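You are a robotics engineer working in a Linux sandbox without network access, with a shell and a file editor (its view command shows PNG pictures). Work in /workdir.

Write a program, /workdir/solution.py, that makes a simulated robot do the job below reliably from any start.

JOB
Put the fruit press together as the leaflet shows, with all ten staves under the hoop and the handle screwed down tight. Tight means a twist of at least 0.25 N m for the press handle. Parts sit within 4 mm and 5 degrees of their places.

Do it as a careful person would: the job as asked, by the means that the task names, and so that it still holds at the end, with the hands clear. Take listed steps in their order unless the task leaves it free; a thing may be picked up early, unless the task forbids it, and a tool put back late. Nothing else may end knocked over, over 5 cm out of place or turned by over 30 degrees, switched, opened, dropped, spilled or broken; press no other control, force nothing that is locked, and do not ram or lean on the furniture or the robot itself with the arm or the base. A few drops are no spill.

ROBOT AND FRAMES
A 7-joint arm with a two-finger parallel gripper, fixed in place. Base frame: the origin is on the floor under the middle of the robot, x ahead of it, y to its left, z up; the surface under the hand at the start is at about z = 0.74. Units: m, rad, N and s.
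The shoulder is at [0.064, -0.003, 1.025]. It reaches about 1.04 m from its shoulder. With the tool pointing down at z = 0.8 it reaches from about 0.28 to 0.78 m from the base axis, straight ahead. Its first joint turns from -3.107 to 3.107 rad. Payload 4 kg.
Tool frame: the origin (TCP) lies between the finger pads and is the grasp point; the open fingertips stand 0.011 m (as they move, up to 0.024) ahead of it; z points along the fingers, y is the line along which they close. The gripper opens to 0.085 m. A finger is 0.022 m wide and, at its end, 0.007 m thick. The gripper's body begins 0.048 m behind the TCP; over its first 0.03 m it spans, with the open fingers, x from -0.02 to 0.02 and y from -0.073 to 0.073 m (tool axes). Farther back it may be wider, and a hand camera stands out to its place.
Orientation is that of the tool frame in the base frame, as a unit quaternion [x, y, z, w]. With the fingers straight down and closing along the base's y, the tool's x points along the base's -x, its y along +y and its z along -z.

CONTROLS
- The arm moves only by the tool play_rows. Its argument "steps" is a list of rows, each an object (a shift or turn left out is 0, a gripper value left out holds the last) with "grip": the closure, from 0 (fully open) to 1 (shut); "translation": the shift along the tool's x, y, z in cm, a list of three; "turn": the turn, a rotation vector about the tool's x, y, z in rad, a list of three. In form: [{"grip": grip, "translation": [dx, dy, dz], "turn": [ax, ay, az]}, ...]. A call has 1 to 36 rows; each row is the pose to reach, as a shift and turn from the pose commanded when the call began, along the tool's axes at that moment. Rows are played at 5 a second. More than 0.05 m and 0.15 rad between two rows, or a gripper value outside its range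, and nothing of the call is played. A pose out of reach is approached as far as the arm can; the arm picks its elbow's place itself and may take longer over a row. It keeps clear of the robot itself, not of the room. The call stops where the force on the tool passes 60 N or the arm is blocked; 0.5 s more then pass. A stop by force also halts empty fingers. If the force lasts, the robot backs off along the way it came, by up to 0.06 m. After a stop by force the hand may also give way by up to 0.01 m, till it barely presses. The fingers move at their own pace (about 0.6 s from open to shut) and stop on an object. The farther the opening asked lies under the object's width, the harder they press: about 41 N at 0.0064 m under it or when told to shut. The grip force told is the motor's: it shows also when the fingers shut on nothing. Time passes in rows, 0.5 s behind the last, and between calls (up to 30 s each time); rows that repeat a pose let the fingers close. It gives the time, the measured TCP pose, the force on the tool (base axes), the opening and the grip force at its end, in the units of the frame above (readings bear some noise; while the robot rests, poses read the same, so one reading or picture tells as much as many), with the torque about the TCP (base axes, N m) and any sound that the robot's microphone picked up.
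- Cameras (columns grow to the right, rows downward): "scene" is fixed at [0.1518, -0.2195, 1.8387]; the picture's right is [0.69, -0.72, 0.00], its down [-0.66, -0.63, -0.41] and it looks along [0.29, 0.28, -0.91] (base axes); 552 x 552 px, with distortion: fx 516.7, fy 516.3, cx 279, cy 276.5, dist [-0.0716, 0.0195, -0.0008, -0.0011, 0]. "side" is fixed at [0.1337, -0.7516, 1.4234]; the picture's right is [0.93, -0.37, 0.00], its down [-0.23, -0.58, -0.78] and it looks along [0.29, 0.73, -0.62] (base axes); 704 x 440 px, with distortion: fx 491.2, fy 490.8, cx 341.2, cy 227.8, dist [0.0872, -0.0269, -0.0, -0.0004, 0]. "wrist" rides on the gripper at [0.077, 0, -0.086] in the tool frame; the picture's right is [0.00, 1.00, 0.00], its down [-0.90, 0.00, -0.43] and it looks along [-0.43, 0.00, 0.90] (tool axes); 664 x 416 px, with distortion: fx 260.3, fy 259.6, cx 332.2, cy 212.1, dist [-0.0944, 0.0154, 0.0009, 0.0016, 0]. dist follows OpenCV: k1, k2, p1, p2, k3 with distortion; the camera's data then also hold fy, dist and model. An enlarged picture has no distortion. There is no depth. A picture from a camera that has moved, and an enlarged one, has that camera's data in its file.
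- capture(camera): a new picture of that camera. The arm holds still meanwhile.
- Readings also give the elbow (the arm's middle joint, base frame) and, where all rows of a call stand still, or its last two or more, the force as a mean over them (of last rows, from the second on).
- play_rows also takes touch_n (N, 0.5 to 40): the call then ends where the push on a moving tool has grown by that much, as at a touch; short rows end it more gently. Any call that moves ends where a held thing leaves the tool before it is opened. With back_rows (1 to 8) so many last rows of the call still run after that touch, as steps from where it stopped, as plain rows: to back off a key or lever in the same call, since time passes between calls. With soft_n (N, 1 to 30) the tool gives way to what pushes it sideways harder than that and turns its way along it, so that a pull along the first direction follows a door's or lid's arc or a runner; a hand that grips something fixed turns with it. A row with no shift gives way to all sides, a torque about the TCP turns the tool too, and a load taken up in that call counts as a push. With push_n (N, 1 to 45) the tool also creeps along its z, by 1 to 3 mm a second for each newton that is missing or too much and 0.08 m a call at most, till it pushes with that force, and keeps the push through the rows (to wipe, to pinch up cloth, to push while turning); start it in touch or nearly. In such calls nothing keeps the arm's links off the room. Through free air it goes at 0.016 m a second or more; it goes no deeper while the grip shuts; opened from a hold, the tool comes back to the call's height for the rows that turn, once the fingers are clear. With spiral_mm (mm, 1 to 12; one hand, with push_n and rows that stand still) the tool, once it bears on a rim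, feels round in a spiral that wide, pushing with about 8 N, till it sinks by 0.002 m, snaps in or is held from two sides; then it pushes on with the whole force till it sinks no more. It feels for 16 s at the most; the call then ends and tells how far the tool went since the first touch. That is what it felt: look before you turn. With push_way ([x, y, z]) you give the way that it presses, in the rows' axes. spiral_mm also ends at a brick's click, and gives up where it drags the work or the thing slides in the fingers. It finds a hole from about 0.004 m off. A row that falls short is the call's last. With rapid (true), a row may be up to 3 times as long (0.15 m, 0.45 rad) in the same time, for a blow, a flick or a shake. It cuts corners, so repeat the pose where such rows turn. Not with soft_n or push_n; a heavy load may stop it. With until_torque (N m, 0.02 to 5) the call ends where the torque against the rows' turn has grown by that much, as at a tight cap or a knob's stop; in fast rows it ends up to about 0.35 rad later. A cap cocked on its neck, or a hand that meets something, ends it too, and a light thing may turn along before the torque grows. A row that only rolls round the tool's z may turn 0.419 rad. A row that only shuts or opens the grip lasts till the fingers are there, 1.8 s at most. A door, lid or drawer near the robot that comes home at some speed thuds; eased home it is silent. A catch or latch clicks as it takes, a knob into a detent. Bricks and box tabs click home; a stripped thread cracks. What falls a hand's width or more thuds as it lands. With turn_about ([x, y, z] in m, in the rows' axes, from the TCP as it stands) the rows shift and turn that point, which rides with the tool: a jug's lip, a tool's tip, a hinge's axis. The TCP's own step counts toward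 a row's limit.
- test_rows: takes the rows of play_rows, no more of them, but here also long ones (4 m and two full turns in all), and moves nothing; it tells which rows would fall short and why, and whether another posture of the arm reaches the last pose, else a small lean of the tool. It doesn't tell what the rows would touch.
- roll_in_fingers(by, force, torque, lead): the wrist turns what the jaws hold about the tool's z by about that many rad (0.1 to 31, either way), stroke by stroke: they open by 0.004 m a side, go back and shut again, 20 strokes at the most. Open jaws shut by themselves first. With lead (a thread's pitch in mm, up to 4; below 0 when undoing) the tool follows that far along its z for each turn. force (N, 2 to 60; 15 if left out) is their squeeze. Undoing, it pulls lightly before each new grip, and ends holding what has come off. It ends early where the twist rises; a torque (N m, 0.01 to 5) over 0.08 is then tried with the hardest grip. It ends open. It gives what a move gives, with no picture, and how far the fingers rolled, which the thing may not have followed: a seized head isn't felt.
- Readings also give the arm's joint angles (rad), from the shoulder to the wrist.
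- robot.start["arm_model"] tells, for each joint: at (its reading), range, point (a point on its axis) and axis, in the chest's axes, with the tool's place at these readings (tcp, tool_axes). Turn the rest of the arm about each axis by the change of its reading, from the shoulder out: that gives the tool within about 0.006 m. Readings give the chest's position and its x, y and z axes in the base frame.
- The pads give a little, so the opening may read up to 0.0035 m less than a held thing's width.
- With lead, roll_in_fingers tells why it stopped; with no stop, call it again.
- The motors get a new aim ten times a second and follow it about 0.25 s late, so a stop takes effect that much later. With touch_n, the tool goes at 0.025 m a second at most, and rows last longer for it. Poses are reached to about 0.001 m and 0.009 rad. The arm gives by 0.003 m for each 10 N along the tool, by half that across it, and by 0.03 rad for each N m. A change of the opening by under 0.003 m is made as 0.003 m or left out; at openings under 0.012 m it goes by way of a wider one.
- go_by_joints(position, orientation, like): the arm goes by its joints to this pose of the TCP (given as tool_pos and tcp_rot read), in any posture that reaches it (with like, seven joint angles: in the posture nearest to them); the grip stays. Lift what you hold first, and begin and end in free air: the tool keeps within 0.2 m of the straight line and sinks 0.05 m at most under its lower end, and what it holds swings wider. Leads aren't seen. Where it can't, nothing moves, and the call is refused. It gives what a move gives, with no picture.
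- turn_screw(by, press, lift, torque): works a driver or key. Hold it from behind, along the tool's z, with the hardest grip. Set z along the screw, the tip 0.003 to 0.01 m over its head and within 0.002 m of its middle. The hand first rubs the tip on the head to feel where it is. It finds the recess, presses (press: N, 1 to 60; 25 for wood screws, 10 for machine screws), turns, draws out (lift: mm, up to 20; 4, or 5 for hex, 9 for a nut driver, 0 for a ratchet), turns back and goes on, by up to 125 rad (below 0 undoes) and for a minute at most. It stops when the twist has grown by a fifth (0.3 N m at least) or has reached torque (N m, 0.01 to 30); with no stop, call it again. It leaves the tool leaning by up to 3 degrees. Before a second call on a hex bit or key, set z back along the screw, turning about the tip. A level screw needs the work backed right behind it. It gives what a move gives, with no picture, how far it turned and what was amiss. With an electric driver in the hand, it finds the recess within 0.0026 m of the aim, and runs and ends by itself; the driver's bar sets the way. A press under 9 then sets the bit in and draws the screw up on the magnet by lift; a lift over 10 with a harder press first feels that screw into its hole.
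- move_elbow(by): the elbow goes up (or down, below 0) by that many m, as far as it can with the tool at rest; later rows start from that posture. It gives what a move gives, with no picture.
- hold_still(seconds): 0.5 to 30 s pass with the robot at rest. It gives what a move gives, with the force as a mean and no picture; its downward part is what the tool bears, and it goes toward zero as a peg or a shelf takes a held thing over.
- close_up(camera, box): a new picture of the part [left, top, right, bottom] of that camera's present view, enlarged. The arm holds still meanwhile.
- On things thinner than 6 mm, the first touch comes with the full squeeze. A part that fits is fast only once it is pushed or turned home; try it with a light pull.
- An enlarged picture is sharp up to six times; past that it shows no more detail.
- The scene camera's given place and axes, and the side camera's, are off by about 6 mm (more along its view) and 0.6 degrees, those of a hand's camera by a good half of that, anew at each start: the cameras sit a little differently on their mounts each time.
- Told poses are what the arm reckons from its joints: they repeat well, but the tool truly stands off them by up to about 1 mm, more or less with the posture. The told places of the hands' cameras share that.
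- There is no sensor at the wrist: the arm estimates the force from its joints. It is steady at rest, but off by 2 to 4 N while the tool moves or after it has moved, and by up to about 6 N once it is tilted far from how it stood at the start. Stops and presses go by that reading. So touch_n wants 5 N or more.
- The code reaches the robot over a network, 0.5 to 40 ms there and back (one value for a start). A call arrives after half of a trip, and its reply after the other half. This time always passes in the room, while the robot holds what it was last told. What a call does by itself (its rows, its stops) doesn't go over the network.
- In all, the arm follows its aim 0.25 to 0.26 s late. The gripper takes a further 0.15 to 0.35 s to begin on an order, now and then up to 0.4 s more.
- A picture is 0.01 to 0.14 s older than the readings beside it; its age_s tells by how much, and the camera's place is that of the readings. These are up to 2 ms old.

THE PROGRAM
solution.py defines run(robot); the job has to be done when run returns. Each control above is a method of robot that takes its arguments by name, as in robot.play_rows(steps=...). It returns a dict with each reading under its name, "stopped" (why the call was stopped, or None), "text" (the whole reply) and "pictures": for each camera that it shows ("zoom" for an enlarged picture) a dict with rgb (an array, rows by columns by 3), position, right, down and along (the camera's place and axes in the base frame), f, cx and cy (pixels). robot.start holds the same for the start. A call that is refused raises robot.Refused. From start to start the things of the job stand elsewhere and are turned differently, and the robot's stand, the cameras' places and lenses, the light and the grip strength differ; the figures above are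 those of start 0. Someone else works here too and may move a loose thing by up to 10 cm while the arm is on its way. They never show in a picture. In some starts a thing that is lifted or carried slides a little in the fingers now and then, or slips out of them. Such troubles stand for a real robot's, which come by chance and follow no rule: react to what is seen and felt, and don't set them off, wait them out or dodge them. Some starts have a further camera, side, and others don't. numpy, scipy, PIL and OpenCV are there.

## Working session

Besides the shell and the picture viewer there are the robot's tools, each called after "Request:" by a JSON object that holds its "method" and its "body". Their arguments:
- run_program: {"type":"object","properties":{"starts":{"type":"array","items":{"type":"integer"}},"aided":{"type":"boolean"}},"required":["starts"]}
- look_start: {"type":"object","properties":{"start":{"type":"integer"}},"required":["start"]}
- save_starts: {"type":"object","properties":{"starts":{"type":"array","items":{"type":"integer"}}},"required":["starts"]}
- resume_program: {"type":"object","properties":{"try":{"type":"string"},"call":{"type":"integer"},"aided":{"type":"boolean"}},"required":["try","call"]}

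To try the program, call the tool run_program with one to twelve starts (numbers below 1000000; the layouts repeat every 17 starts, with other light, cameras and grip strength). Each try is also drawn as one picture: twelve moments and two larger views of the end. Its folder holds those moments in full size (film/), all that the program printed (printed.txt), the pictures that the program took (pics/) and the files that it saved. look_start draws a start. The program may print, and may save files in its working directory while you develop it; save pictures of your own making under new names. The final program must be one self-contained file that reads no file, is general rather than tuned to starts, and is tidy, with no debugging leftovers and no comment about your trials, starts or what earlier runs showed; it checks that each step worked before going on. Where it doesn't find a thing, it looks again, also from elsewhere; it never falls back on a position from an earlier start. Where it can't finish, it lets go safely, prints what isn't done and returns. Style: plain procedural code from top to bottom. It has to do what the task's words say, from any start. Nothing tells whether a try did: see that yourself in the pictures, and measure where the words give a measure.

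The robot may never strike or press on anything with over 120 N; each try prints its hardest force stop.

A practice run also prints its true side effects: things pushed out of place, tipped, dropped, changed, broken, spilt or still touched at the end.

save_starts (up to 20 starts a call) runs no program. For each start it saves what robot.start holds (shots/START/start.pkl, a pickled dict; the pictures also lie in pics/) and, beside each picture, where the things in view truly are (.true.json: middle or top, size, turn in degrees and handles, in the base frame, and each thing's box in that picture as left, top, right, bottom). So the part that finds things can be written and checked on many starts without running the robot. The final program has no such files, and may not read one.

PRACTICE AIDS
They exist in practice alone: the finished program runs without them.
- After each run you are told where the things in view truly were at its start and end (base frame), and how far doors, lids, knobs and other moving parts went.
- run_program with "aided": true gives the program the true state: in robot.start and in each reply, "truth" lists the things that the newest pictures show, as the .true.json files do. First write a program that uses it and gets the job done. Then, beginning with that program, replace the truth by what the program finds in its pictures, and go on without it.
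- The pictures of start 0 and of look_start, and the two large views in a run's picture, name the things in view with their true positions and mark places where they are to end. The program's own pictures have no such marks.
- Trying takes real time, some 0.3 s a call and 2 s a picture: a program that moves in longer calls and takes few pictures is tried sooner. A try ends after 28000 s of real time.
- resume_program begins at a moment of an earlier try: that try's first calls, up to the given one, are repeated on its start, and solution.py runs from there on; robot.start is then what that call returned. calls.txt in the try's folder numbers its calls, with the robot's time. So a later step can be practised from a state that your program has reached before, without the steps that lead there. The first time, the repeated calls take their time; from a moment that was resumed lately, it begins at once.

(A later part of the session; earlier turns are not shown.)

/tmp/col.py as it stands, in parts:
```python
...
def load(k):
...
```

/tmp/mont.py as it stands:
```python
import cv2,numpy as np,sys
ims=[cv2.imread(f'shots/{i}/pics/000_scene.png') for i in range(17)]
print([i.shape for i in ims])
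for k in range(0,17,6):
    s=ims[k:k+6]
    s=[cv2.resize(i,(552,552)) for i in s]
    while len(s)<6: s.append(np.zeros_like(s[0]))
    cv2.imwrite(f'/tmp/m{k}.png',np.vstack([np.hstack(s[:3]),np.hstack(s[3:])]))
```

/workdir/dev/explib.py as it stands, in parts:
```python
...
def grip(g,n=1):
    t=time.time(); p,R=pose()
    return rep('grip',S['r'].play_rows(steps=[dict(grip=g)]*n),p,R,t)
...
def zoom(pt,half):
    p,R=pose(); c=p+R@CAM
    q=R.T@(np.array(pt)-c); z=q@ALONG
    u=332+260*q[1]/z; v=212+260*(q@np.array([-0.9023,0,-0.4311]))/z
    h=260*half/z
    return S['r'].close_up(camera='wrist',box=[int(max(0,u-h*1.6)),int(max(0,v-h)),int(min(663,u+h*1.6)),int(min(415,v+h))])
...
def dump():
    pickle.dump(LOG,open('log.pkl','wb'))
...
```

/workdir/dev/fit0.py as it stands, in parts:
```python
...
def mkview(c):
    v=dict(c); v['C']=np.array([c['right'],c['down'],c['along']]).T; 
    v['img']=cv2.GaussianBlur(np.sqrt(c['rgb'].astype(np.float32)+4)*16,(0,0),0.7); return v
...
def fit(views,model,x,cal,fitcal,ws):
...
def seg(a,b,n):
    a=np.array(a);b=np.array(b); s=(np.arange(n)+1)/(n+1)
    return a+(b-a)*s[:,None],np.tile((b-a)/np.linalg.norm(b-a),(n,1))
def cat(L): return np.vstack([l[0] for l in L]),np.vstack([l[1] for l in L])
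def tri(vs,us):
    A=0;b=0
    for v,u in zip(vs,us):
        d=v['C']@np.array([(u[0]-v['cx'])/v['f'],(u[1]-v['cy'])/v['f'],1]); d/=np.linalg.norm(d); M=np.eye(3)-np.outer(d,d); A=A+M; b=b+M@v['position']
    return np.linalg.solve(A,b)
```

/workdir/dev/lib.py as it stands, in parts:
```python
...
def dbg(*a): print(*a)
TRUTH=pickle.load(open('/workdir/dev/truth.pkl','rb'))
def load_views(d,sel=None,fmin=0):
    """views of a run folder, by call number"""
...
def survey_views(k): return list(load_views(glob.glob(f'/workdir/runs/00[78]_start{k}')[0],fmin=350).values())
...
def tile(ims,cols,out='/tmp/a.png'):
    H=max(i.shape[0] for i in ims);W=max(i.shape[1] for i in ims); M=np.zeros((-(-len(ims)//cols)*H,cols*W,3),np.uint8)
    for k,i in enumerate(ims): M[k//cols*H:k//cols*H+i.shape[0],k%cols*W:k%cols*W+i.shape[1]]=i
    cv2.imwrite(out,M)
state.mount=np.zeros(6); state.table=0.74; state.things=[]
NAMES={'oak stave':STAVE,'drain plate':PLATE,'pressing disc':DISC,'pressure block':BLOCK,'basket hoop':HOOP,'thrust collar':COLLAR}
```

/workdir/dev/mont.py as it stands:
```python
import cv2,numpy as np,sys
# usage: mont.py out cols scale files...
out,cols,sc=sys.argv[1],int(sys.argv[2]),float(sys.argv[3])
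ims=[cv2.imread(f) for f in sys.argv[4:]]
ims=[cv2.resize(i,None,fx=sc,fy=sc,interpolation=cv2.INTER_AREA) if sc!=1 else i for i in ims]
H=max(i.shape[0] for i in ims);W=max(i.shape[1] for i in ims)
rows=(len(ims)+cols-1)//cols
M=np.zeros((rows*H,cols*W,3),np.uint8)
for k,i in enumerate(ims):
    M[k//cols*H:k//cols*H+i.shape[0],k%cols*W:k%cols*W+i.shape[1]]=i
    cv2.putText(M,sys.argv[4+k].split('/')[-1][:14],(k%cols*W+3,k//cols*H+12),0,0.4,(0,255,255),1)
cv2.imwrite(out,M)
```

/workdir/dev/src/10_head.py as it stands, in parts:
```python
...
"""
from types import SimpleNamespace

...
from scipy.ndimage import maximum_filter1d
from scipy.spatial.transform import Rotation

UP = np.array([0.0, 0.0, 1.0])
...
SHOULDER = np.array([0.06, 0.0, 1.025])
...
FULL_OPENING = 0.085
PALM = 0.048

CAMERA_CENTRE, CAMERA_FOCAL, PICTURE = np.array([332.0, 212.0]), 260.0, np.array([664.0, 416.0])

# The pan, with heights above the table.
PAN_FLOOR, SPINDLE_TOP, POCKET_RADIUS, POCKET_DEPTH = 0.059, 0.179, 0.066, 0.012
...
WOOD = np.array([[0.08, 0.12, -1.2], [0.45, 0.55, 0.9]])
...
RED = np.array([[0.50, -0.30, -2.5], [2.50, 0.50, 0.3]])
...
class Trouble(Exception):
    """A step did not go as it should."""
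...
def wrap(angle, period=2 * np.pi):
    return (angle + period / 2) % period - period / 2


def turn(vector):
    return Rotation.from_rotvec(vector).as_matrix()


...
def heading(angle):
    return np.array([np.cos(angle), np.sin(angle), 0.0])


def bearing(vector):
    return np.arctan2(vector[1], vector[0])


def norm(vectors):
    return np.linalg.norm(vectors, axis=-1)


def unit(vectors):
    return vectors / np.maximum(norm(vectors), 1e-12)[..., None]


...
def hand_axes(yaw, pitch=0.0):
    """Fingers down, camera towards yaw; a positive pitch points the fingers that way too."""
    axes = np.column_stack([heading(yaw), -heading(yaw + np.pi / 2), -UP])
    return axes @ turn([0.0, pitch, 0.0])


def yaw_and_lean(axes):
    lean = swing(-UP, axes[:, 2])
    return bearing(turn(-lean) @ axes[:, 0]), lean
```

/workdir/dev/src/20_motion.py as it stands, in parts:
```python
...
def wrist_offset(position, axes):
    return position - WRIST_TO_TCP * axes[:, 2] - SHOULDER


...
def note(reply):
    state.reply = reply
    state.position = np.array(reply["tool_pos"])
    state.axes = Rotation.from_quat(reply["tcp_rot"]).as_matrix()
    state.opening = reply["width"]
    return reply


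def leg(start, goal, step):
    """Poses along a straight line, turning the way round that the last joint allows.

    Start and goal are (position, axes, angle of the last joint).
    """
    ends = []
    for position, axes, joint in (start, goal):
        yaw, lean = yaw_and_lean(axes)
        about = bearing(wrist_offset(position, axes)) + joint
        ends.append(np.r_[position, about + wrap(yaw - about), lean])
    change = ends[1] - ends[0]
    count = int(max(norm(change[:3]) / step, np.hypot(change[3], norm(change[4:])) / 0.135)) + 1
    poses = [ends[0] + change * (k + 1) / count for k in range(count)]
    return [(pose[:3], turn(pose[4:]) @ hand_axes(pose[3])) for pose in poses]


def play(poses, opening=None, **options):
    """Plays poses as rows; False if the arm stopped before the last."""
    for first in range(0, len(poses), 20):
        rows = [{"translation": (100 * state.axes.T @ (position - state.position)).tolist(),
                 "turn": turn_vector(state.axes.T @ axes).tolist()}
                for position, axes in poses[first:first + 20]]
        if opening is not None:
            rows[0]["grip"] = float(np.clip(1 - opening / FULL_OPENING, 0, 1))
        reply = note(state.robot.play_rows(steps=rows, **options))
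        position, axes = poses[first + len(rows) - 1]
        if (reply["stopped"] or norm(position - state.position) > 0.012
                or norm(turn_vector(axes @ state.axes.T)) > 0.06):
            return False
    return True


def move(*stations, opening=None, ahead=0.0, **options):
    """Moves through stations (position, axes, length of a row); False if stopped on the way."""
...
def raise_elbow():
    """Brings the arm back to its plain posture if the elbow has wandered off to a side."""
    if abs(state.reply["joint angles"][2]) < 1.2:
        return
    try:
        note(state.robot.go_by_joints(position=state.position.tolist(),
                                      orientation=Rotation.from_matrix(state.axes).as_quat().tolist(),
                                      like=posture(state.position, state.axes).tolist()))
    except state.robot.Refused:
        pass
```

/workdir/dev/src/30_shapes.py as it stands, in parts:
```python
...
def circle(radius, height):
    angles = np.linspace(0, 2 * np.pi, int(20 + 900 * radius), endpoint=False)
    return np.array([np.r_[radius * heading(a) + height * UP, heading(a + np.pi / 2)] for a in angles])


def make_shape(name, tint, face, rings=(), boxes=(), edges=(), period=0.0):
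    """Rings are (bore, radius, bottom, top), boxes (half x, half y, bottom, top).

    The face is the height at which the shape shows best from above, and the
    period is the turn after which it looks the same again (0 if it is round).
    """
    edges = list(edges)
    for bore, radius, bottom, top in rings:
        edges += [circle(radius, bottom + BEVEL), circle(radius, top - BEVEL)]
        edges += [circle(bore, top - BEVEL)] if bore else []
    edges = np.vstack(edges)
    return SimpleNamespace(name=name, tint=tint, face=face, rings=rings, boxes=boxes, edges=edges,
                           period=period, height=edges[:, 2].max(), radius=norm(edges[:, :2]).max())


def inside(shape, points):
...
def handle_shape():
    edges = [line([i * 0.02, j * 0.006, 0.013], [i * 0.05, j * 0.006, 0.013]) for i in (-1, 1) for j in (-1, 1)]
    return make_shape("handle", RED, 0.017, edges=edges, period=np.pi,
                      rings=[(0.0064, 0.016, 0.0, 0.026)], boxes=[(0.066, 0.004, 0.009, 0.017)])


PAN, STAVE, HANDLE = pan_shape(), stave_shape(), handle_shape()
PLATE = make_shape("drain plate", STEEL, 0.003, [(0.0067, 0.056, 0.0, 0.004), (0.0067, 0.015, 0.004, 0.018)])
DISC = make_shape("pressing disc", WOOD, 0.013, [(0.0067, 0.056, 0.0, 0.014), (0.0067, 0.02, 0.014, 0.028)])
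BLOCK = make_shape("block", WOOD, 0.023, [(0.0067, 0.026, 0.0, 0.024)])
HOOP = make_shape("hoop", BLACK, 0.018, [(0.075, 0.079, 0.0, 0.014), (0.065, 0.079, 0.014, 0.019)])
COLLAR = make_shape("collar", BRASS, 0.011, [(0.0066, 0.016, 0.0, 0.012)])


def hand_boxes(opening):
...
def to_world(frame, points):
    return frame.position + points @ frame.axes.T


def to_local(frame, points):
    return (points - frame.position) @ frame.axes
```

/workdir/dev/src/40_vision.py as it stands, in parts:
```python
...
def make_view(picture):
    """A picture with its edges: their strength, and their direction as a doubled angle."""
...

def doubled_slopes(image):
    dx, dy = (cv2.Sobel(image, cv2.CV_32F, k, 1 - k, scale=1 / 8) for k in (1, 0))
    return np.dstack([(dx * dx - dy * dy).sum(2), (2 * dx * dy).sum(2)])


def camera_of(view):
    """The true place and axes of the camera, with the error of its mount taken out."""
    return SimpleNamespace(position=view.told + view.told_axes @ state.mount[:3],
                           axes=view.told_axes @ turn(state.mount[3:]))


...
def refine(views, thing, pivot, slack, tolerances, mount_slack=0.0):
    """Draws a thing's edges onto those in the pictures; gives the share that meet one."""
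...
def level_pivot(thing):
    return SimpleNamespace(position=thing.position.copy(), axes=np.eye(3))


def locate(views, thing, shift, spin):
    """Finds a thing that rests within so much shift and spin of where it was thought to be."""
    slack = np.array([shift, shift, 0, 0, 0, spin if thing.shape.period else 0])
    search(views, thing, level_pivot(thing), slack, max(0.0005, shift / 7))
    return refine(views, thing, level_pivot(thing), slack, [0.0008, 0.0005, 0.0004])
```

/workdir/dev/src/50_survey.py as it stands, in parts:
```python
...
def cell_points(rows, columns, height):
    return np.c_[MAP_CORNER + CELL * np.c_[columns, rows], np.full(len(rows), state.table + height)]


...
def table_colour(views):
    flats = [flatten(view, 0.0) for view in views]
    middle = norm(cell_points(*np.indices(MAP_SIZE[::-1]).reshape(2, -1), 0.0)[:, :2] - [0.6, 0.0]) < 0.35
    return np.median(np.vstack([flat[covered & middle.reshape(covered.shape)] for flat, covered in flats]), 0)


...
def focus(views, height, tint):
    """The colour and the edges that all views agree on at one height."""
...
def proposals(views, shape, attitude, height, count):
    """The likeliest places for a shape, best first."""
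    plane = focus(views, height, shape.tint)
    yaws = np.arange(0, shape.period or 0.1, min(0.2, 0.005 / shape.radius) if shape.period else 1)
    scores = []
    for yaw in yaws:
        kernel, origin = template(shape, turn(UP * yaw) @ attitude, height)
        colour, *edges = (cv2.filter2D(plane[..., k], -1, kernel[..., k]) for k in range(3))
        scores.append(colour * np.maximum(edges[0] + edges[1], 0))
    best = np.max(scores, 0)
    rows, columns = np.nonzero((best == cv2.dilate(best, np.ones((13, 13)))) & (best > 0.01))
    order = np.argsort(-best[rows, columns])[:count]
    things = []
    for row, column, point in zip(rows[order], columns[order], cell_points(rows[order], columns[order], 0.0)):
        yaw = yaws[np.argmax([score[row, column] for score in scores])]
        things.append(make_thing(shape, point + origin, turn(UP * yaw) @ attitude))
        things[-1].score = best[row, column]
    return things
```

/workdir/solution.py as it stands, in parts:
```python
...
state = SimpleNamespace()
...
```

View /tmp/a.png

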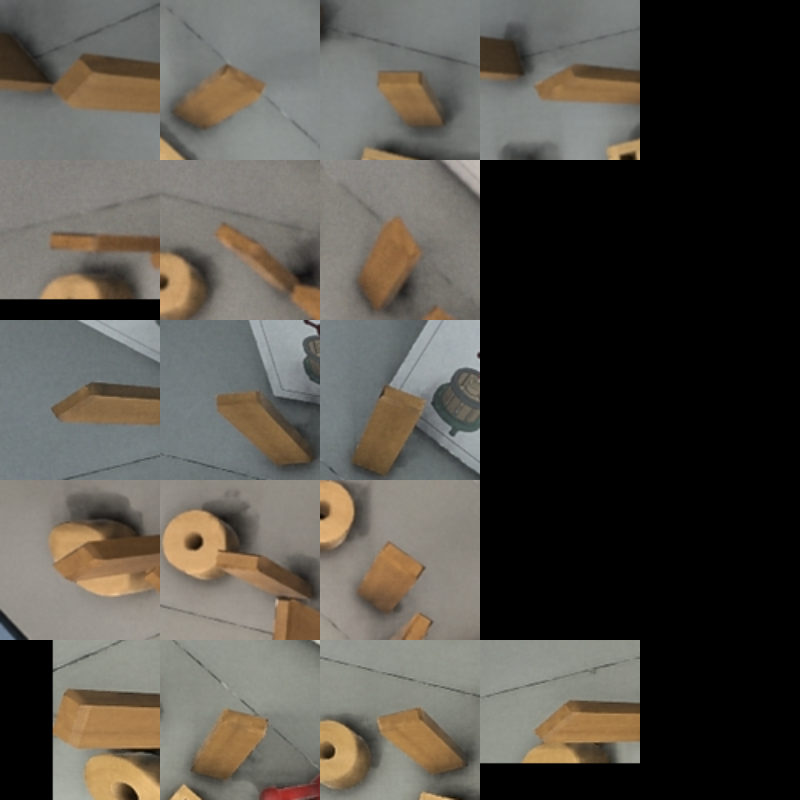

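```bash
cd /workdir/dev; cat > /tmp/t5.py <<'E'
import sys; sys.path.insert(0,'/workdir/dev')
from fit0 import *
L=pickle.load(open('/workdir/dev/log5.pkl','rb')); xb,cal=pickle.load(open('/workdir/dev/cal5.pkl','rb'))
P=[mkview(l['pic']) for l in L if l['tag']=='part'][15:18]
c=tri(P,[(260*1.5,96*1.5),(169*1.5,140*1.5),(203*1.5,203*1.5)]); print(c,xb)
k=tri(P[:2],[(211*1.5,243*1.5),(25*1.5,155*1.5)]); a=np.arctan2(*(k-c)[1::-1])
def mk(x0,x1):
  def m(y,v):
    o=np.array([y[0],y[1],y[2]]); e=np.array([np.cos(y[3]),np.sin(y[3]),0]); out=[]
    for s in (-1,1):
        A=o+s*x0*e;B=o+s*x1*e; d=v['position']-A; d-=e*(d@e); n=np.cross(d,e); n/=np.linalg.norm(n)
        for j in (-1,1): out.append(seg(A+j*n*y[4],B+j*n*y[4],15))
    return cat(out)
  return m
for x0,x1,r in ((0.022,0.046,0.006),(0.056,0.061,0.0085)):
    y,_=fit(P,mk(x0,x1),[c[0],c[1],0.753,a,r],cal,False,(12,8,4,3,2)); print(y)
E
python3 /tmp/t5.py
cat > /tmp/t6.py <<'E'
exec(open('/workdir/dev/lib.py').read())
import itertools
def tall_points(views):
    sift = cv2.SIFT_create(1200)
    marks = []
    for view in views:
        spots, codes = sift.detectAndCompute(cv2.cvtColor(view.rgb, cv2.COLOR_RGB2GRAY), None)
        if len(spots) > 1:
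            camera = camera_of(view)
            rays = np.c_[(cv2.KeyPoint_convert(spots) - view.centre) / view.focal, np.ones(len(spots))]
            marks.append((camera.position, unit(rays @ camera.axes.T), codes))
    points = []
    for (eye, rays, codes), (other_eye, other_rays, other_codes) in itertools.combinations(marks, 2):
        if norm(eye - other_eye) < 0.1: continue
        for best, second in cv2.BFMatcher().knnMatch(codes, other_codes, 2):
            if best.distance < 0.75 * second.distance:
                ray, other_ray = rays[best.queryIdx], other_rays[best.trainIdx]
                lengths, miss = np.linalg.lstsq(np.column_stack([ray, -other_ray]), other_eye - eye, rcond=None)[:2]
                if len(miss) and miss[0] < 0.0015 ** 2 and lengths.min() > 0.1:
                    points.append(eye + lengths[0] * ray)
    return np.array(points)
ims=[]
for k in range(17):
    t0=time.time();V=survey_views(k)
    p,a,state.mount,state.white=pickle.load(open(f'/tmp/pan{k}.pkl','rb')); state.table=p[2]
    X=tall_points(V); h=X[:,2]-state.table; X=X[h>0.01]; pickle.dump(X,open(f'/tmp/X{k}.pkl','wb'))
    im=np.zeros((300,220,3),np.uint8)
    def px(p): return (int((p[0]-0.1)*200),int((0.8-p[1])*200))
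    for x in X: cv2.circle(im,px(x),1,cv2.applyColorMap(np.uint8([[min(255,(x[2]-state.table)*800)]]),cv2.COLORMAP_JET)[0,0].tolist(),-1)
    for t in TRUTH[k]: cv2.circle(im,px(t['centre']),int(t['size'][1]*100),(255,255,255),1)
    cv2.circle(im,px(p),19,(0,255,0),1); cv2.putText(im,str(k),(3,12),0,0.5,(0,255,255)); im[:,-1]=90; ims.append(im)
print(time.time()-t0)
tile(ims,6)
E
python3 /tmp/t6.py
```

```text
[0.674  0.3724 0.7605] [ 0.5214 -0.0501  0.8002  0.3133  0.0598  0.0726  0.0164]
n 0 med nan
[ 0.7485  0.416   0.749  -2.2133  0.0067]
n 0 med nan
[ 0.674   0.3724  0.753  -2.5358  0.0085]
1.879192590713501
numpy/_core/fromnumeric.py:3860: RuntimeWarning: Mean of empty slice.
  return _methods._mean(a, axis=axis, dtype=dtype,
numpy/_core/_methods.py:144: RuntimeWarning: invalid value encountered in scalar divide
  ret = ret.dtype.type(ret / rcount)
```

View /tmp/a.png

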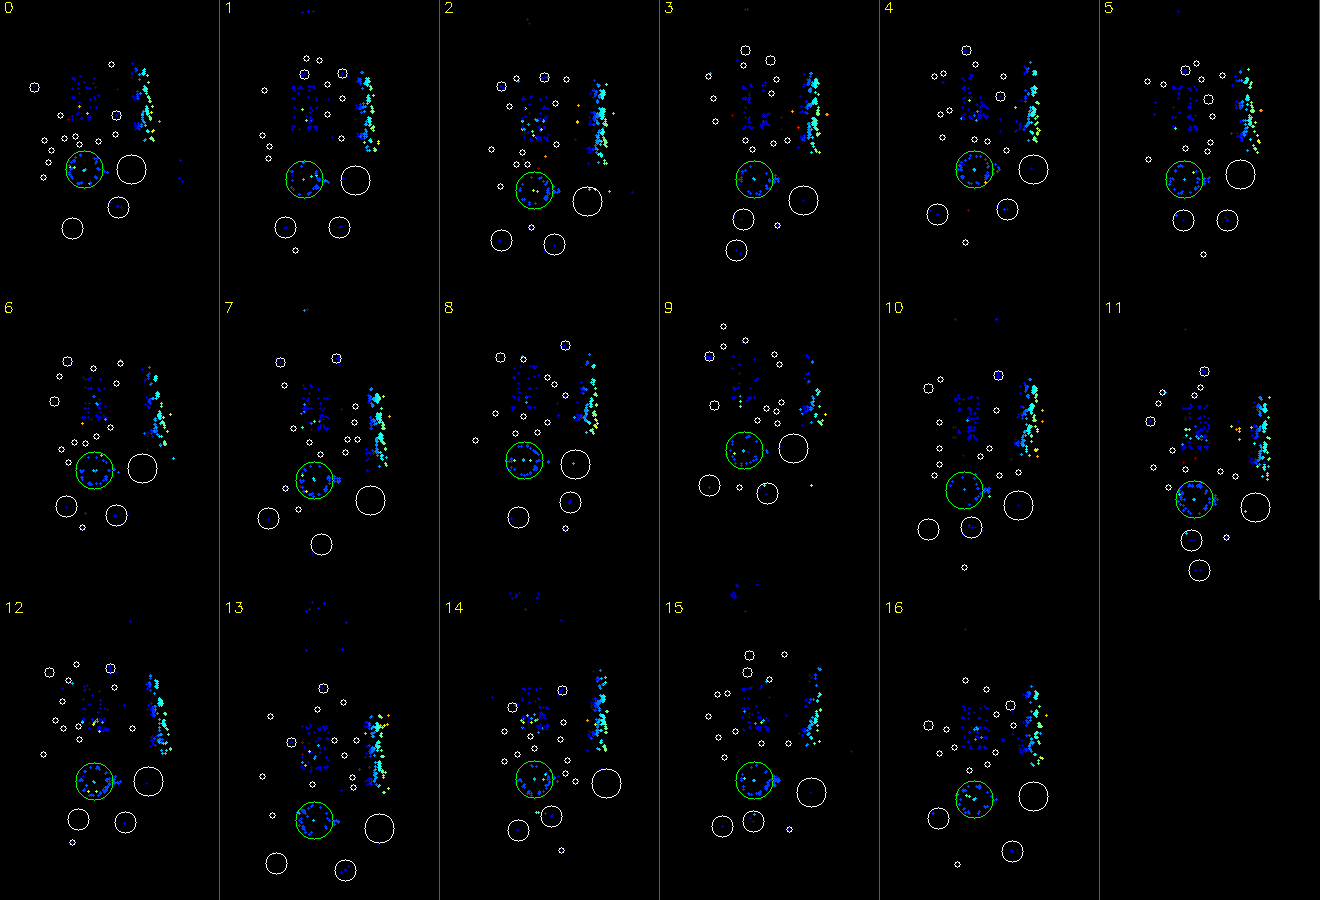

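```bash
cd /workdir/dev; cat > /tmp/t7.py <<'E'
exec(open('/workdir/dev/lib.py').read())
fs=sorted(glob.glob('/workdir/runs/00[234]_start0/pics/*zoom.png'))
ims=[cv2.resize(cv2.imread(f),(166,104),interpolation=cv2.INTER_AREA) for f in fs]
for i,f in zip(ims,fs): cv2.putText(i,f[14:17]+'/'+f[-12:-9],(3,12),0,0.4,(0,255,255),1)
print(len(ims)); tile(ims[:56],8)
E
python3 /tmp/t7.py
```

```text
35
```

View /tmp/a.png

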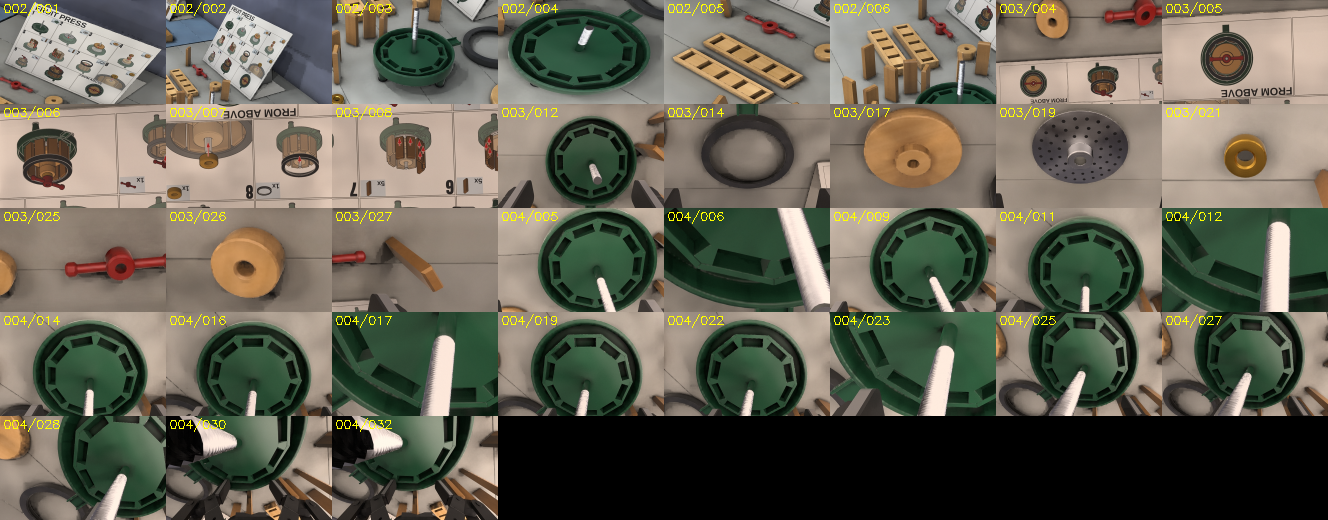

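```bash
cd /workdir/dev; python3 - <<'E'
s=open('src/10_head.py').read()
s=s.replace('''CAMERA_CENTRE, CAMERA_FOCAL, PICTURE = np.array([332.0, 212.0]), 260.0, np.array([664.0, 416.0])

''','''
''').replace("PALM = 0.048\n\n\n","PALM = 0.048\nFAST, SLOW = 0.04, 0.012\n\n").replace("from types import","from itertools import combinations\nfrom types import")
open('src/10_head.py','w').write(s)

s=open('src/20_motion.py').read()
s=s.replace('''    state.opening = reply["width"]
''','''    state.opening = reply["width"]
    if state.held:
        state.held.position = to_world(state, state.grip.position)
        state.held.axes = state.axes @ state.grip.axes
''')
a=s.index('def leg('); b=s.index('def play(')
s=s[:a]+'''def leg(start, goal, step):
    """Poses along an arc round the shoulder, turning the way round that the last joint allows.

    Start and goal are (position, axes, angle of the last joint).
    """
    ends = []
    for position, axes, joint in (start, goal):
        yaw, lean = yaw_and_lean(axes)
        about, offset = bearing(wrist_offset(position, axes)) + joint, position - SHOULDER
        ends.append(np.r_[bearing(offset), norm(offset[:2]), offset[2], about + wrap(yaw - about), lean])
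    change = ends[1] - ends[0]
    length = norm(change[:3] * [max(ends[0][1], ends[1][1]), 1, 1])
    count = int(max(length / step, np.hypot(change[3], norm(change[4:])) / 0.135)) + 1
    poses = [ends[0] + change * (k + 1) / count for k in range(count)]
    return [(SHOULDER + pose[1] * heading(pose[0]) + pose[2] * UP, turn(pose[4:]) @ hand_axes(pose[3]))
            for pose in poses]


'''+s[b:]
s+='''def rise(height, opening=None):
    """Goes straight up until the TCP is so high above the table."""
    lift = max(state.table + height - state.position[2], 0.0)
    if not move((state.position + lift * UP, state.axes, 0.025), opening=opening):
        raise Trouble("the hand was stopped on its way up")


def travel(position, axes, opening=None):
    """Goes to a pose by way of the free air above the press, and keeps back from the leaflet."""
    level = state.table + SPINDLE_TOP + (0.125 if state.held and state.held.shape is STAVE else 0.07)
    stations = []
    for end, end_axes in ((state.position, state.axes), (position, axes)):
        high = np.r_[end[:2], max(end[2], level)]
        back = max(norm((high - SHOULDER)[:2]) - 0.62, 0.0) * heading(bearing(high - SHOULDER))
        stations.append([(end, end_axes, 0.025), (high, end_axes, FAST), (high - back, end_axes, FAST)])
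    if not move(*stations[0][1:], *stations[1][::-1], opening=opening):
        raise Trouble("the arm was stopped on its way")
    raise_elbow()


'''
s=s.replace("    if abs(state.reply[\"joint angles\"][2]) < 1.2:","    if abs(state.reply[\"joint angles\"][2]) < 1.2 or state.held or state.position[2] < state.table + 0.3:")
s=s.replace("        pass\n\n\n\ndef rise","        pass\n\n\ndef rise").replace("        pass\n\ndef rise","        pass\n\n\ndef rise")
open('src/20_motion.py','w').write(s)

s=open('src/30_shapes.py').read()
s=s.replace('''    return SimpleNamespace(name=name, tint=tint, face=face, rings=rings, boxes=boxes, edges=edges,
''','''    hull = [edges] + [circle(radius, z) for _, radius, bottom, top in rings for z in np.arange(bottom, top, 0.008)]
    return SimpleNamespace(name=name, tint=tint, face=face, rings=rings, boxes=boxes, edges=edges,
                           hull=np.vstack(hull)[:, :3],
''')
s=s.replace('make_shape("handle", RED, 0.017','make_shape("handle", RED, 0.015')
s=s.replace('''rings=[(0.0064, 0.016, 0.0, 0.026)], boxes=[(0.066, 0.004, 0.009, 0.017)])''','''rings=[(0.0064, 0.016, 0.0, 0.026)], boxes=[(0.066, 0.004, 0.009, 0.017)])''')
s+='''def relative(frame, thing):
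    return SimpleNamespace(position=to_local(frame, thing.position), axes=frame.axes.T @ thing.axes)


'''
open('src/30_shapes.py','w').write(s)

s=open('src/40_vision.py').read()
s=s.replace('''def doubled_slopes(''','''def look(box):
    return make_view(state.robot.close_up(camera="wrist", box=[int(side) for side in box])["pictures"]["zoom"])


def look_at(thing, margin=0.012):
    """An enlarged picture that holds a thing and a margin round it."""
    local = to_local(state.lens, to_local(state, to_world(thing, thing.shape.edges[:, :3])))
    slopes = local[:, :2] / np.maximum(local[:, 2:], 0.01)
    pixels = state.lens.centre + state.lens.focal * slopes / (1 + 0.09 * norm(slopes)[:, None] ** 2)
    pixels = np.clip(pixels, 0, state.lens.size)
    extent = np.ptp(pixels, axis=0) + 2 * margin * state.lens.focal / np.median(local[:, 2])
    size = state.lens.size * np.clip((extent / state.lens.size).max(), 0.25, 1.0)
    corner = np.clip((pixels.min(0) + pixels.max(0) - size) / 2, 0, state.lens.size - size)
    return look([*corner, *(corner + size)])


def doubled_slopes(''',1)
open('src/40_vision.py','w').write(s)

s=open('src/50_survey.py').read()
s=s.replace("scores.append(colour * np.maximum","scores.append(colour ** 2 * np.maximum").replace("        things[-1].score = best[row, column]\n","")
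s+='''def survey(shift=0.0):
    """Pictures of the whole table, from an inner and an outer arc."""
    side = 1 if state.position[1] > 0 else -1
    inner = [(side * azimuth + shift, 0.39, 0.0) for azimuth in (0.9, 0.3, -0.3, -0.9)]
    outer = [(side * azimuth + shift, 0.47, 0.5) for azimuth in (-0.75, -0.25, 0.25, 0.75)]
    views = []
    for azimuth, radius, pitch in inner + outer:
        position = np.r_[SHOULDER[:2], state.table + 0.41] + radius * heading(azimuth)
        travel(position, hand_axes(azimuth, pitch), FULL_OPENING)
        views += [look(np.tile(state.lens.size, 2) * box) for box in ([0, 0, 0.57, 0.57], [0.43, 0, 1, 0.57])]
    return views


def find_pan(views):
    """Finds the pan, and takes it as the gauge for the camera's mount and the table's height."""
    state.white = table_colour(views)
    for pan in proposals(views, PAN, np.eye(3), PAN.face, 1):
        locate(views, pan, 0.005, 0.1)
        slack = np.array([0.004, 0.004, 0.004, 0, 0, 0.03])
        if refine(views, pan, level_pivot(pan), slack, np.geomspace(0.005, 0.0005, 16), 0.004) < 0.6:
            break
        close = []
        for swivel, pitch in ((-2.2, 0.0), (-1.2, 0.5), (-0.5, 0.0), (0.5, 0.5), (1.2, 0.0), (2.2, 0.2)):
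            axes = hand_axes(bearing(pan.position - SHOULDER) + swivel, pitch)
            travel(pan.position + (SPINDLE_TOP + 0.07) * UP - (0.03 + 0.12 * pitch) * axes[:, 0] * [1, 1, 0], axes)
            close.append(look_at(pan))
        quality = refine(views + close, pan, level_pivot(pan), slack, np.geomspace(0.004, 0.0003, 14), 0.004)
        dbg('pan', pan.position, bearing(pan.axes[:, 0]), quality, state.mount * 1000)
        if quality > 0.6:
            pan.placed, state.pan, state.things, state.table = True, pan, [pan], pan.position[2]
            return
    raise Trouble("the pan is not to be seen")


def matched_points(views):
    """Points in space at which features of two pictures meet."""
    sift, marks, points = cv2.SIFT_create(1200), [], [np.zeros((0, 3))]
    for view in views:
        spots, codes = sift.detectAndCompute(cv2.cvtColor(view.rgb, cv2.COLOR_RGB2GRAY), None)
        if len(spots) > 1:
            camera = camera_of(view)
            rays = np.c_[(cv2.KeyPoint_convert(spots) - view.centre) / view.focal, np.ones(len(spots))]
            marks.append((camera.position, unit(rays @ camera.axes.T), codes))
    for (eye, rays, codes), (other_eye, other_rays, other_codes) in combinations(marks, 2):
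        for best, second in cv2.BFMatcher().knnMatch(codes, other_codes, 2):
            if best.distance < 0.75 * second.distance and norm(eye - other_eye) > 0.1:
                both = np.column_stack([rays[best.queryIdx], -other_rays[best.trainIdx]])
                lengths = np.linalg.lstsq(both, other_eye - eye, rcond=None)[0]
                if norm(eye + both @ lengths - other_eye) < 0.0015 and lengths.min() > 0.1:
                    points.append(eye + lengths[0] * both[:, 0])
    return np.vstack(points)


def find_leaflet(views):
    """Points all over the leaflet, which is the steep plane that holds most features."""
    points = matched_points(views)
    points = points[(points[:, 2] > state.table + 0.01) & (norm(points - state.pan.position) > 0.15)]
    if len(points) < 20:
        return np.zeros((0, 3))
    first, second, third = points[np.random.default_rng(0).integers(len(points), size=(3, 2000))]
    normals = unit(np.cross(second - first, third - first))
    on_plane = abs(normals @ points.T - (normals * first).sum(1)[:, None]) < 0.005
    best = np.argmax(on_plane.sum(1) * (abs(normals[:, 2]) < 0.8) * (norm(normals) > 0.5))
    points, across = points[on_plane[best]], unit(np.cross(normals[best], UP))
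    slope = np.cross(across, normals[best])
    middle = np.median(points, 0)
    low, high = np.percentile((points - middle) @ across, [2, 98])
    return np.array([middle + a * across + (state.table + z - middle[2]) / slope[2] * slope
                     for a in np.arange(low - 0.05, high + 0.05, 0.01) for z in np.arange(0, 0.32, 0.01)])


def find_parts(views):
    """Finds the parts that are not yet on the press, and what else stands in the hand's way."""
    state.things = [thing for thing in state.things if thing.placed]
    for shape, count in PARTS:
        found, count = [], count - sum(thing.shape is shape for thing in state.things)
        for thing in proposals(views, shape, np.eye(3), shape.face, 2 * count + 6) if count else []:
            if not any(overlap(thing, other) for other in state.things):
                found.append((locate(views, thing, 0.003, 0.2), thing))
        dbg(shape.name, np.sort([quality for quality, _ in found])[::-1].round(2))
        for quality, thing in sorted(found, key=lambda pair: -pair[0]):
            if count and quality > 0.62 and not any(overlap(thing, other) for other in state.things):
                state.things.append(thing)
                count -= 1
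    wooden = cell_points(*(2 * np.array(np.nonzero(focus(views, 0.02, WOOD)[::2, ::2, 0] > 0.7))), 0.024)
    for thing in state.things:
        wooden = wooden[cKDTree(to_world(thing, thing.shape.hull)[:, :2]).query(wooden[:, :2])[0] > 0.012]
        wooden = wooden[~inside(thing.shape, to_local(thing, wooden - 0.022 * UP))]
    state.clutter = np.vstack([wooden, find_leaflet(views)])


def overlap(thing, other):
    gap = cKDTree(to_world(other, other.shape.hull)[:, :2]).query(to_world(thing, thing.shape.hull)[:, :2])[0]
    return gap.min() < 0.001 or norm((thing.position - other.position)[:2]) < 0.4 * other.shape.radius


'''
open('src/50_survey.py','w').write(s)
s=open('src/30_shapes.py').read()
s=s.replace('''[(0.0066, 0.016, 0.0, 0.012)])
''','''[(0.0066, 0.016, 0.0, 0.012)])
PARTS = ((HOOP, 1), (DISC, 1), (PLATE, 1), (HANDLE, 1), (BLOCK, 2), (COLLAR, 1), (STAVE, 10))
''')
open('src/30_shapes.py','w').write(s)
E
sed -i 's/^from scipy.spatial.transform/from scipy.spatial import cKDTree\nfrom scipy.spatial.transform/' src/10_head.py
sed -i 's/^state.mount=np.zeros(6); /state.held=None; state.mount=np.zeros(6); /' lib.py
cat > e5.py <<'E'
def begin(robot):
    state.robot, state.held, state.things, state.mount, state.table = robot, None, [], np.zeros(6), 0.74
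    note(robot.start)
    picture = robot.start["pictures"]["wrist"]
    state.lens = relative(state, SimpleNamespace(
        position=np.array(picture["position"]),
        axes=np.column_stack([picture["right"], picture["down"], picture["along"]])))
    state.lens.focal, state.lens.centre = picture["f"], np.array([picture["cx"], picture["cy"]])
    state.lens.size = np.array(picture["rgb"].shape[1::-1])
def run(robot):
    begin(robot)
    views=survey()
    find_pan(views)
    find_parts(views)
    for t in state.things: dbg(t.shape.name,t.position,round(np.degrees(bearing(t.axes[:,0]))))
    import pickle; pickle.dump(dict(things=[(t.shape.name,t.position,t.axes) for t in state.things],clutter=state.clutter,mount=state.mount,white=state.white),open('world.pkl','wb'))
    L=state.clutter[state.clutter[:,2]>state.table+0.1].mean(0)
    if abs(state.pan.position[1]+0.05)<0.01 and state.pan.position[0]<0.55:
        az=bearing(L-SHOULDER)
        travel(SHOULDER+heading(az)*0.55+UP*0.05,hand_axes(az,1.1))
        look([100,0,564,290])
        for x in (170,280,390):
            for y in (20,90,160): look([x,y,x+130,y+82])
E
python3 build.py e5.py
```

```text
736 lines
```

Request:
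{"method": "run_program", "body": {"starts": [0,7,12,13]}}

```text
start 0: the program ran to its end; ended at 93 s after 50 calls; force stops 0; side effects: none; picture: runs/009_start0/film.png
truly, at the start (base frame, m): oak stave middle [0.476, 0.119, 0.787], turned -102.0 degrees; oak stave middle [0.594, 0.093, 0.787], turned 155.0 degrees; oak stave middle [0.658, 0.478, 0.787], turned -50.0 degrees; oak stave middle [0.498, 0.077, 0.787], turned 139.0 degrees; oak stave middle [0.321, 0.097, 0.787], turned -152.0 degrees; oak stave middle [0.343, -0.013, 0.787], turned -26.0 degrees; oak stave middle [0.423, 0.108, 0.787], turned -145.0 degrees; oak stave middle [0.678, 0.128, 0.787], turned 52.0 degrees; oak stave middle [0.356, 0.048, 0.787], turned 109.0 degrees; oak stave middle [0.403, 0.221, 0.787], turned 113.0 degrees; drain plate middle [0.462, -0.344, 0.749], turned 169.0 degrees; pressing disc middle [0.691, -0.235, 0.754], turned -68.0 degrees; pressure block middle [0.27, 0.364, 0.752], turned 20.0 degrees; pressure block middle [0.683, 0.224, 0.752], turned 164.0 degrees; basket hoop middle [0.756, -0.049, 0.749], turned 9.0 degrees; thrust collar middle [0.318, -0.085, 0.746], turned -91.0 degrees
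truly, at the end (base frame, m): oak stave middle [0.476, 0.119, 0.787], turned -102.0 degrees; oak stave middle [0.594, 0.093, 0.787], turned 155.0 degrees; oak stave middle [0.658, 0.478, 0.787], turned -50.0 degrees; oak stave middle [0.498, 0.077, 0.787], turned 139.0 degrees; oak stave middle [0.321, 0.097, 0.787], turned -152.0 degrees; oak stave middle [0.343, -0.013, 0.787], turned -26.0 degrees; oak stave middle [0.423, 0.108, 0.787], turned -145.0 degrees; oak stave middle [0.678, 0.128, 0.787], turned 52.0 degrees; oak stave middle [0.356, 0.048, 0.787], turned 109.0 degrees; oak stave middle [0.403, 0.221, 0.787], turned 113.0 degrees; drain plate middle [0.462, -0.344, 0.749], turned 169.0 degrees; pressing disc middle [0.691, -0.235, 0.754], turned -68.0 degrees; pressure block middle [0.27, 0.364, 0.752], turned 20.0 degrees; pressure block middle [0.683, 0.224, 0.752], turned 164.0 degrees; basket hoop middle [0.756, -0.049, 0.749], turned 9.0 degrees; thrust collar middle [0.318, -0.085, 0.746], turned -91.0 degrees
real 216 cpu 36

start 7: the program ran to its end; ended at 52 s after 38 calls; force stops 0; side effects: none; picture: runs/009_start7/film.png
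truly, at the start (base frame, m): oak stave middle [0.429, -0.143, 0.787], turned 9.0 degrees; oak stave middle [0.601, 0.03, 0.787], turned -130.0 degrees; oak stave middle [0.785, 0.101, 0.787], turned -164.0 degrees; oak stave middle [0.423, 0.373, 0.787], turned -180.0 degrees; oak stave middle [0.547, 0.086, 0.787], turned -19.0 degrees; oak stave middle [0.725, 0.036, 0.787], turned 120.0 degrees; oak stave middle [0.736, 0.105, 0.787], turned 7.0 degrees; oak stave middle [0.774, 0.188, 0.787], turned -175.0 degrees; oak stave middle [0.775, 0.27, 0.787], turned -49.0 degrees; oak stave middle [0.467, 0.159, 0.787], turned -95.0 degrees; drain plate middle [0.34, -0.294, 0.749], turned 176.0 degrees; pressing disc middle [0.607, -0.422, 0.754], turned 128.0 degrees; pressure block middle [0.404, 0.489, 0.752], turned 78.0 degrees; pressure block middle [0.684, 0.509, 0.752], turned -138.0 degrees; basket hoop middle [0.85, -0.203, 0.749], turned -171.0 degrees; thrust collar middle [0.494, -0.246, 0.746], turned 87.0 degrees
truly, at the end (base frame, m): oak stave middle [0.429, -0.143, 0.787], turned 9.0 degrees; oak stave middle [0.601, 0.03, 0.787], turned -130.0 degrees; oak stave middle [0.785, 0.101, 0.787], turned -164.0 degrees; oak stave middle [0.423, 0.373, 0.787], turned -180.0 degrees; oak stave middle [0.547, 0.086, 0.787], turned -19.0 degrees; oak stave middle [0.725, 0.036, 0.787], turned 120.0 degrees; oak stave middle [0.736, 0.105, 0.787], turned 7.0 degrees; oak stave middle [0.774, 0.188, 0.787], turned -175.0 degrees; oak stave middle [0.775, 0.27, 0.787], turned -49.0 degrees; oak stave middle [0.467, 0.159, 0.787], turned -95.0 degrees; drain plate middle [0.34, -0.294, 0.749], turned 176.0 degrees; pressing disc middle [0.607, -0.422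, 0.754], turned 128.0 degrees; pressure block middle [0.404, 0.489, 0.752], turned 78.0 degrees; pressure block middle [0.684, 0.509, 0.752], turned -138.0 degrees; basket hoop middle [0.85, -0.203, 0.749], turned -171.0 degrees; thrust collar middle [0.494, -0.246, 0.746], turned 87.0 degrees
real 155 cpu 36

start 12: the program ran to its end; ended at 48 s after 37 calls; force stops 0; side effects: none; picture: runs/009_start12/film.png
truly, at the start (base frame, m): oak stave middle [0.443, 0.398, 0.787], turned -124.0 degrees; oak stave middle [0.412, 0.292, 0.787], turned -32.0 degrees; oak stave middle [0.499, 0.103, 0.787], turned -22.0 degrees; oak stave middle [0.377, 0.196, 0.787], turned -97.0 degrees; oak stave middle [0.493, 0.169, 0.787], turned 12.0 degrees; oak stave middle [0.316, 0.027, 0.787], turned 132.0 degrees; oak stave middle [0.671, 0.365, 0.787], turned -152.0 degrees; oak stave middle [0.761, 0.158, 0.787], turned 65.0 degrees; oak stave middle [0.48, 0.478, 0.787], turned 98.0 degrees; oak stave middle [0.416, 0.157, 0.787], turned -106.0 degrees; drain plate middle [0.493, -0.297, 0.749], turned 58.0 degrees; pressing disc middle [0.725, -0.311, 0.754], turned -176.0 degrees; pressure block middle [0.346, 0.436, 0.752], turned 39.0 degrees; pressure block middle [0.652, 0.458, 0.752], turned 93.0 degrees; basket hoop middle [0.84, -0.109, 0.749], turned -138.0 degrees; thrust collar middle [0.463, -0.41, 0.746], turned 79.0 degrees
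truly, at the end (base frame, m): oak stave middle [0.443, 0.398, 0.787], turned -124.0 degrees; oak stave middle [0.412, 0.292, 0.787], turned -32.0 degrees; oak stave middle [0.499, 0.103, 0.787], turned -22.0 degrees; oak stave middle [0.377, 0.196, 0.787], turned -97.0 degrees; oak stave middle [0.493, 0.169, 0.787], turned 12.0 degrees; oak stave middle [0.316, 0.027, 0.787], turned 132.0 degrees; oak stave middle [0.671, 0.365, 0.787], turned -152.0 degrees; oak stave middle [0.761, 0.158, 0.787], turned 65.0 degrees; oak stave middle [0.48, 0.478, 0.787], turned 98.0 degrees; oak stave middle [0.416, 0.157, 0.787], turned -106.0 degrees; drain plate middle [0.493, -0.297, 0.749], turned 58.0 degrees; pressing disc middle [0.725, -0.311, 0.754], turned -176.0 degrees; pressure block middle [0.346, 0.436, 0.752], turned 39.0 degrees; pressure block middle [0.652, 0.458, 0.752], turned 93.0 degrees; basket hoop middle [0.84, -0.109, 0.749], turned -138.0 degrees; thrust collar middle [0.463, -0.41, 0.746], turned 79.0 degrees
real 148 cpu 35

start 13: the program ran to its end; ended at 52 s after 38 calls; force stops 0; side effects: none; picture: runs/009_start13/film.png
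truly, at the start (base frame, m): oak stave middle [0.76, -0.088, 0.787], turned 135.0 degrees; oak stave middle [0.352, 0.22, 0.787], turned -153.0 degrees; oak stave middle [0.561, -0.124, 0.787], turned -9.0 degrees; oak stave middle [0.717, 0.287, 0.787], turned 158.0 degrees; oak stave middle [0.724, 0.021, 0.787], turned -18.0 degrees; oak stave middle [0.671, 0.096, 0.787], turned -88.0 degrees; oak stave middle [0.588, 0.251, 0.787], turned -98.0 degrees; oak stave middle [0.31, -0.083, 0.787], turned 6.0 degrees; oak stave middle [0.782, 0.097, 0.787], turned -152.0 degrees; oak stave middle [0.766, -0.135, 0.787], turned -111.0 degrees; drain plate middle [0.384, -0.515, 0.749], turned -53.0 degrees; pressing disc middle [0.728, -0.552, 0.754], turned -5.0 degrees; pressure block middle [0.457, 0.087, 0.752], turned -162.0 degrees; pressure block middle [0.617, 0.356, 0.752], turned 124.0 degrees; basket hoop middle [0.896, -0.343, 0.749], turned 146.0 degrees; thrust collar middle [0.362, -0.279, 0.746], turned 14.0 degrees
truly, at the end (base frame, m): oak stave middle [0.76, -0.088, 0.787], turned 135.0 degrees; oak stave middle [0.352, 0.22, 0.787], turned -153.0 degrees; oak stave middle [0.561, -0.124, 0.787], turned -9.0 degrees; oak stave middle [0.717, 0.287, 0.787], turned 158.0 degrees; oak stave middle [0.724, 0.021, 0.787], turned -18.0 degrees; oak stave middle [0.671, 0.096, 0.787], turned -88.0 degrees; oak stave middle [0.588, 0.251, 0.787], turned -98.0 degrees; oak stave middle [0.31, -0.083, 0.787], turned 6.0 degrees; oak stave middle [0.782, 0.097, 0.787], turned -152.0 degrees; oak stave middle [0.766, -0.135, 0.787], turned -111.0 degrees; drain plate middle [0.384, -0.515, 0.749], turned -53.0 degrees; pressing disc middle [0.728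, -0.552, 0.754], turned -5.0 degrees; pressure block middle [0.457, 0.087, 0.752], turned -162.0 degrees; pressure block middle [0.617, 0.356, 0.752], turned 124.0 degrees; basket hoop middle [0.896, -0.343, 0.749], turned 146.0 degrees; thrust collar middle [0.362, -0.279, 0.746], turned 14.0 degrees
real 156 cpu 36
```

```bash
cd /workdir/dev
cat > cmp.py <<'E'
exec(open('/workdir/dev/lib.py').read())
import sys
for d in sys.argv[1:]:
    k=int(d.rstrip('/').split('start')[1])%17; W=pickle.load(open(d+'/world.pkl','rb')); E=[]
    for n,p,a in W['things']:
        m=[t for t in TRUTH[k] if NAMES[t['name']].name==n and norm(p[:2]-t['centre'][:2])<0.02]
        if m: E.append((p[:2]-m[0]['centre'][:2])*1000)
        else: print('  ',n,p)
    print(d,len(E),np.mean(E,0),np.std(E,0),np.abs(E).max(0),len(W['clutter']))
E
python3 cmp.py ../runs/009_*; head -9 ../runs/009_start7/dbg.txt; grep -h ' pan' ../runs/009_*/dbg.txt;  python3 mont.py /tmp/a.png 3 0.72 $(ls ../runs/009_start0/pics/*zoom.png | tail -10 | head -9)
```

```text
   pan [ 0.5214 -0.0501  0.7404]
   handle [0.6721 0.3706 0.7404]
../runs/009_start0 16 [-0.3029  0.1251] [0.4745 0.3403] [1.4363 0.8152] 2883
   pan [ 0.5718 -0.1017  0.7402]
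   handle [0.7233 0.2773 0.7402]
../runs/009_start12 15 [-0.1606 -1.667 ] [0.3508 0.4948] [0.7605 2.7369] 3064
   pan [ 0.5712 -0.3012  0.7399]
   handle [ 0.7092 -0.1044  0.7399]
../runs/009_start13 16 [-0.6287 -0.9563] [0.5124 0.7181] [1.542  2.3386] 5138
   pan [ 0.5718 -0.1016  0.7399]
   handle [0.6965 0.2722 0.7399]
../runs/009_start7 16 [ 0.0183 -1.6802] [0.3652 0.4186] [0.6111 2.5415] 2983
 38  51.8 pan [ 0.5718 -0.1016  0.7399] 0.31471614753904376 0.9263339527475445 [ 3.5655  0.6558 -0.6243 -2.0393  6.7119 -0.4525]
 38  51.8 hoop [0.79]
 38  51.8 pressing disc [0.88 0.37 0.34 0.33 0.32 0.32 0.26 0.25]
 38  51.8 drain plate [0.9  0.43 0.42 0.12 0.1  0.08]
 38  51.8 handle [0.86 0.31 0.23]
 38  51.8 block [0.94 0.93 0.47 0.47 0.46 0.46 0.45 0.43 0.42]
 38  51.8 collar [0.92 0.47 0.43 0.35 0.32 0.31 0.3  0.27]
 38  51.8 stave [0.91 0.88 0.87 0.86 0.86 0.85 0.85 0.84 0.84 0.78 0.5  0.49 0.47 0.44 0.42 0.42 0.41 0.37 0.36 0.35 0.35 0.28 0.26 0.16 0.13]
 38  51.8 pan [ 0.5718 -0.1016  0.7399] 18
 38  50.9 pan [ 0.5214 -0.0501  0.7404] 0.31270477578032235 0.9568914081145584 [-1.0678  0.2237  5.4789 -1.3343  2.5467  0.8804]
 38  50.9 pan [ 0.5214 -0.0501  0.7404] 18
 37  48.5 pan [ 0.5718 -0.1017  0.7402] 0.313690086446463 0.9625348744519729 [ 2.7872  0.2802  0.6763  5.3988 -5.0541  2.267 ]
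 37  48.5 pan [ 0.5718 -0.1017  0.7402] 18
 38  52.0 pan [ 0.5712 -0.3012  0.7399] 0.31415535653372817 0.9498692240627724 [-4.5961 -1.3901  0.1556 -0.3294  3.1316 -1.9049]
 38  52.0 pan [ 0.5712 -0.3012  0.7399] 18
 38  51.8 pan [ 0.5718 -0.1016  0.7399] 0.31471614753904376 0.9263339527475445 [ 3.5655  0.6558 -0.6243 -2.0393  6.7119 -0.4525]
 38  51.8 pan [ 0.5718 -0.1016  0.7399] 18
```

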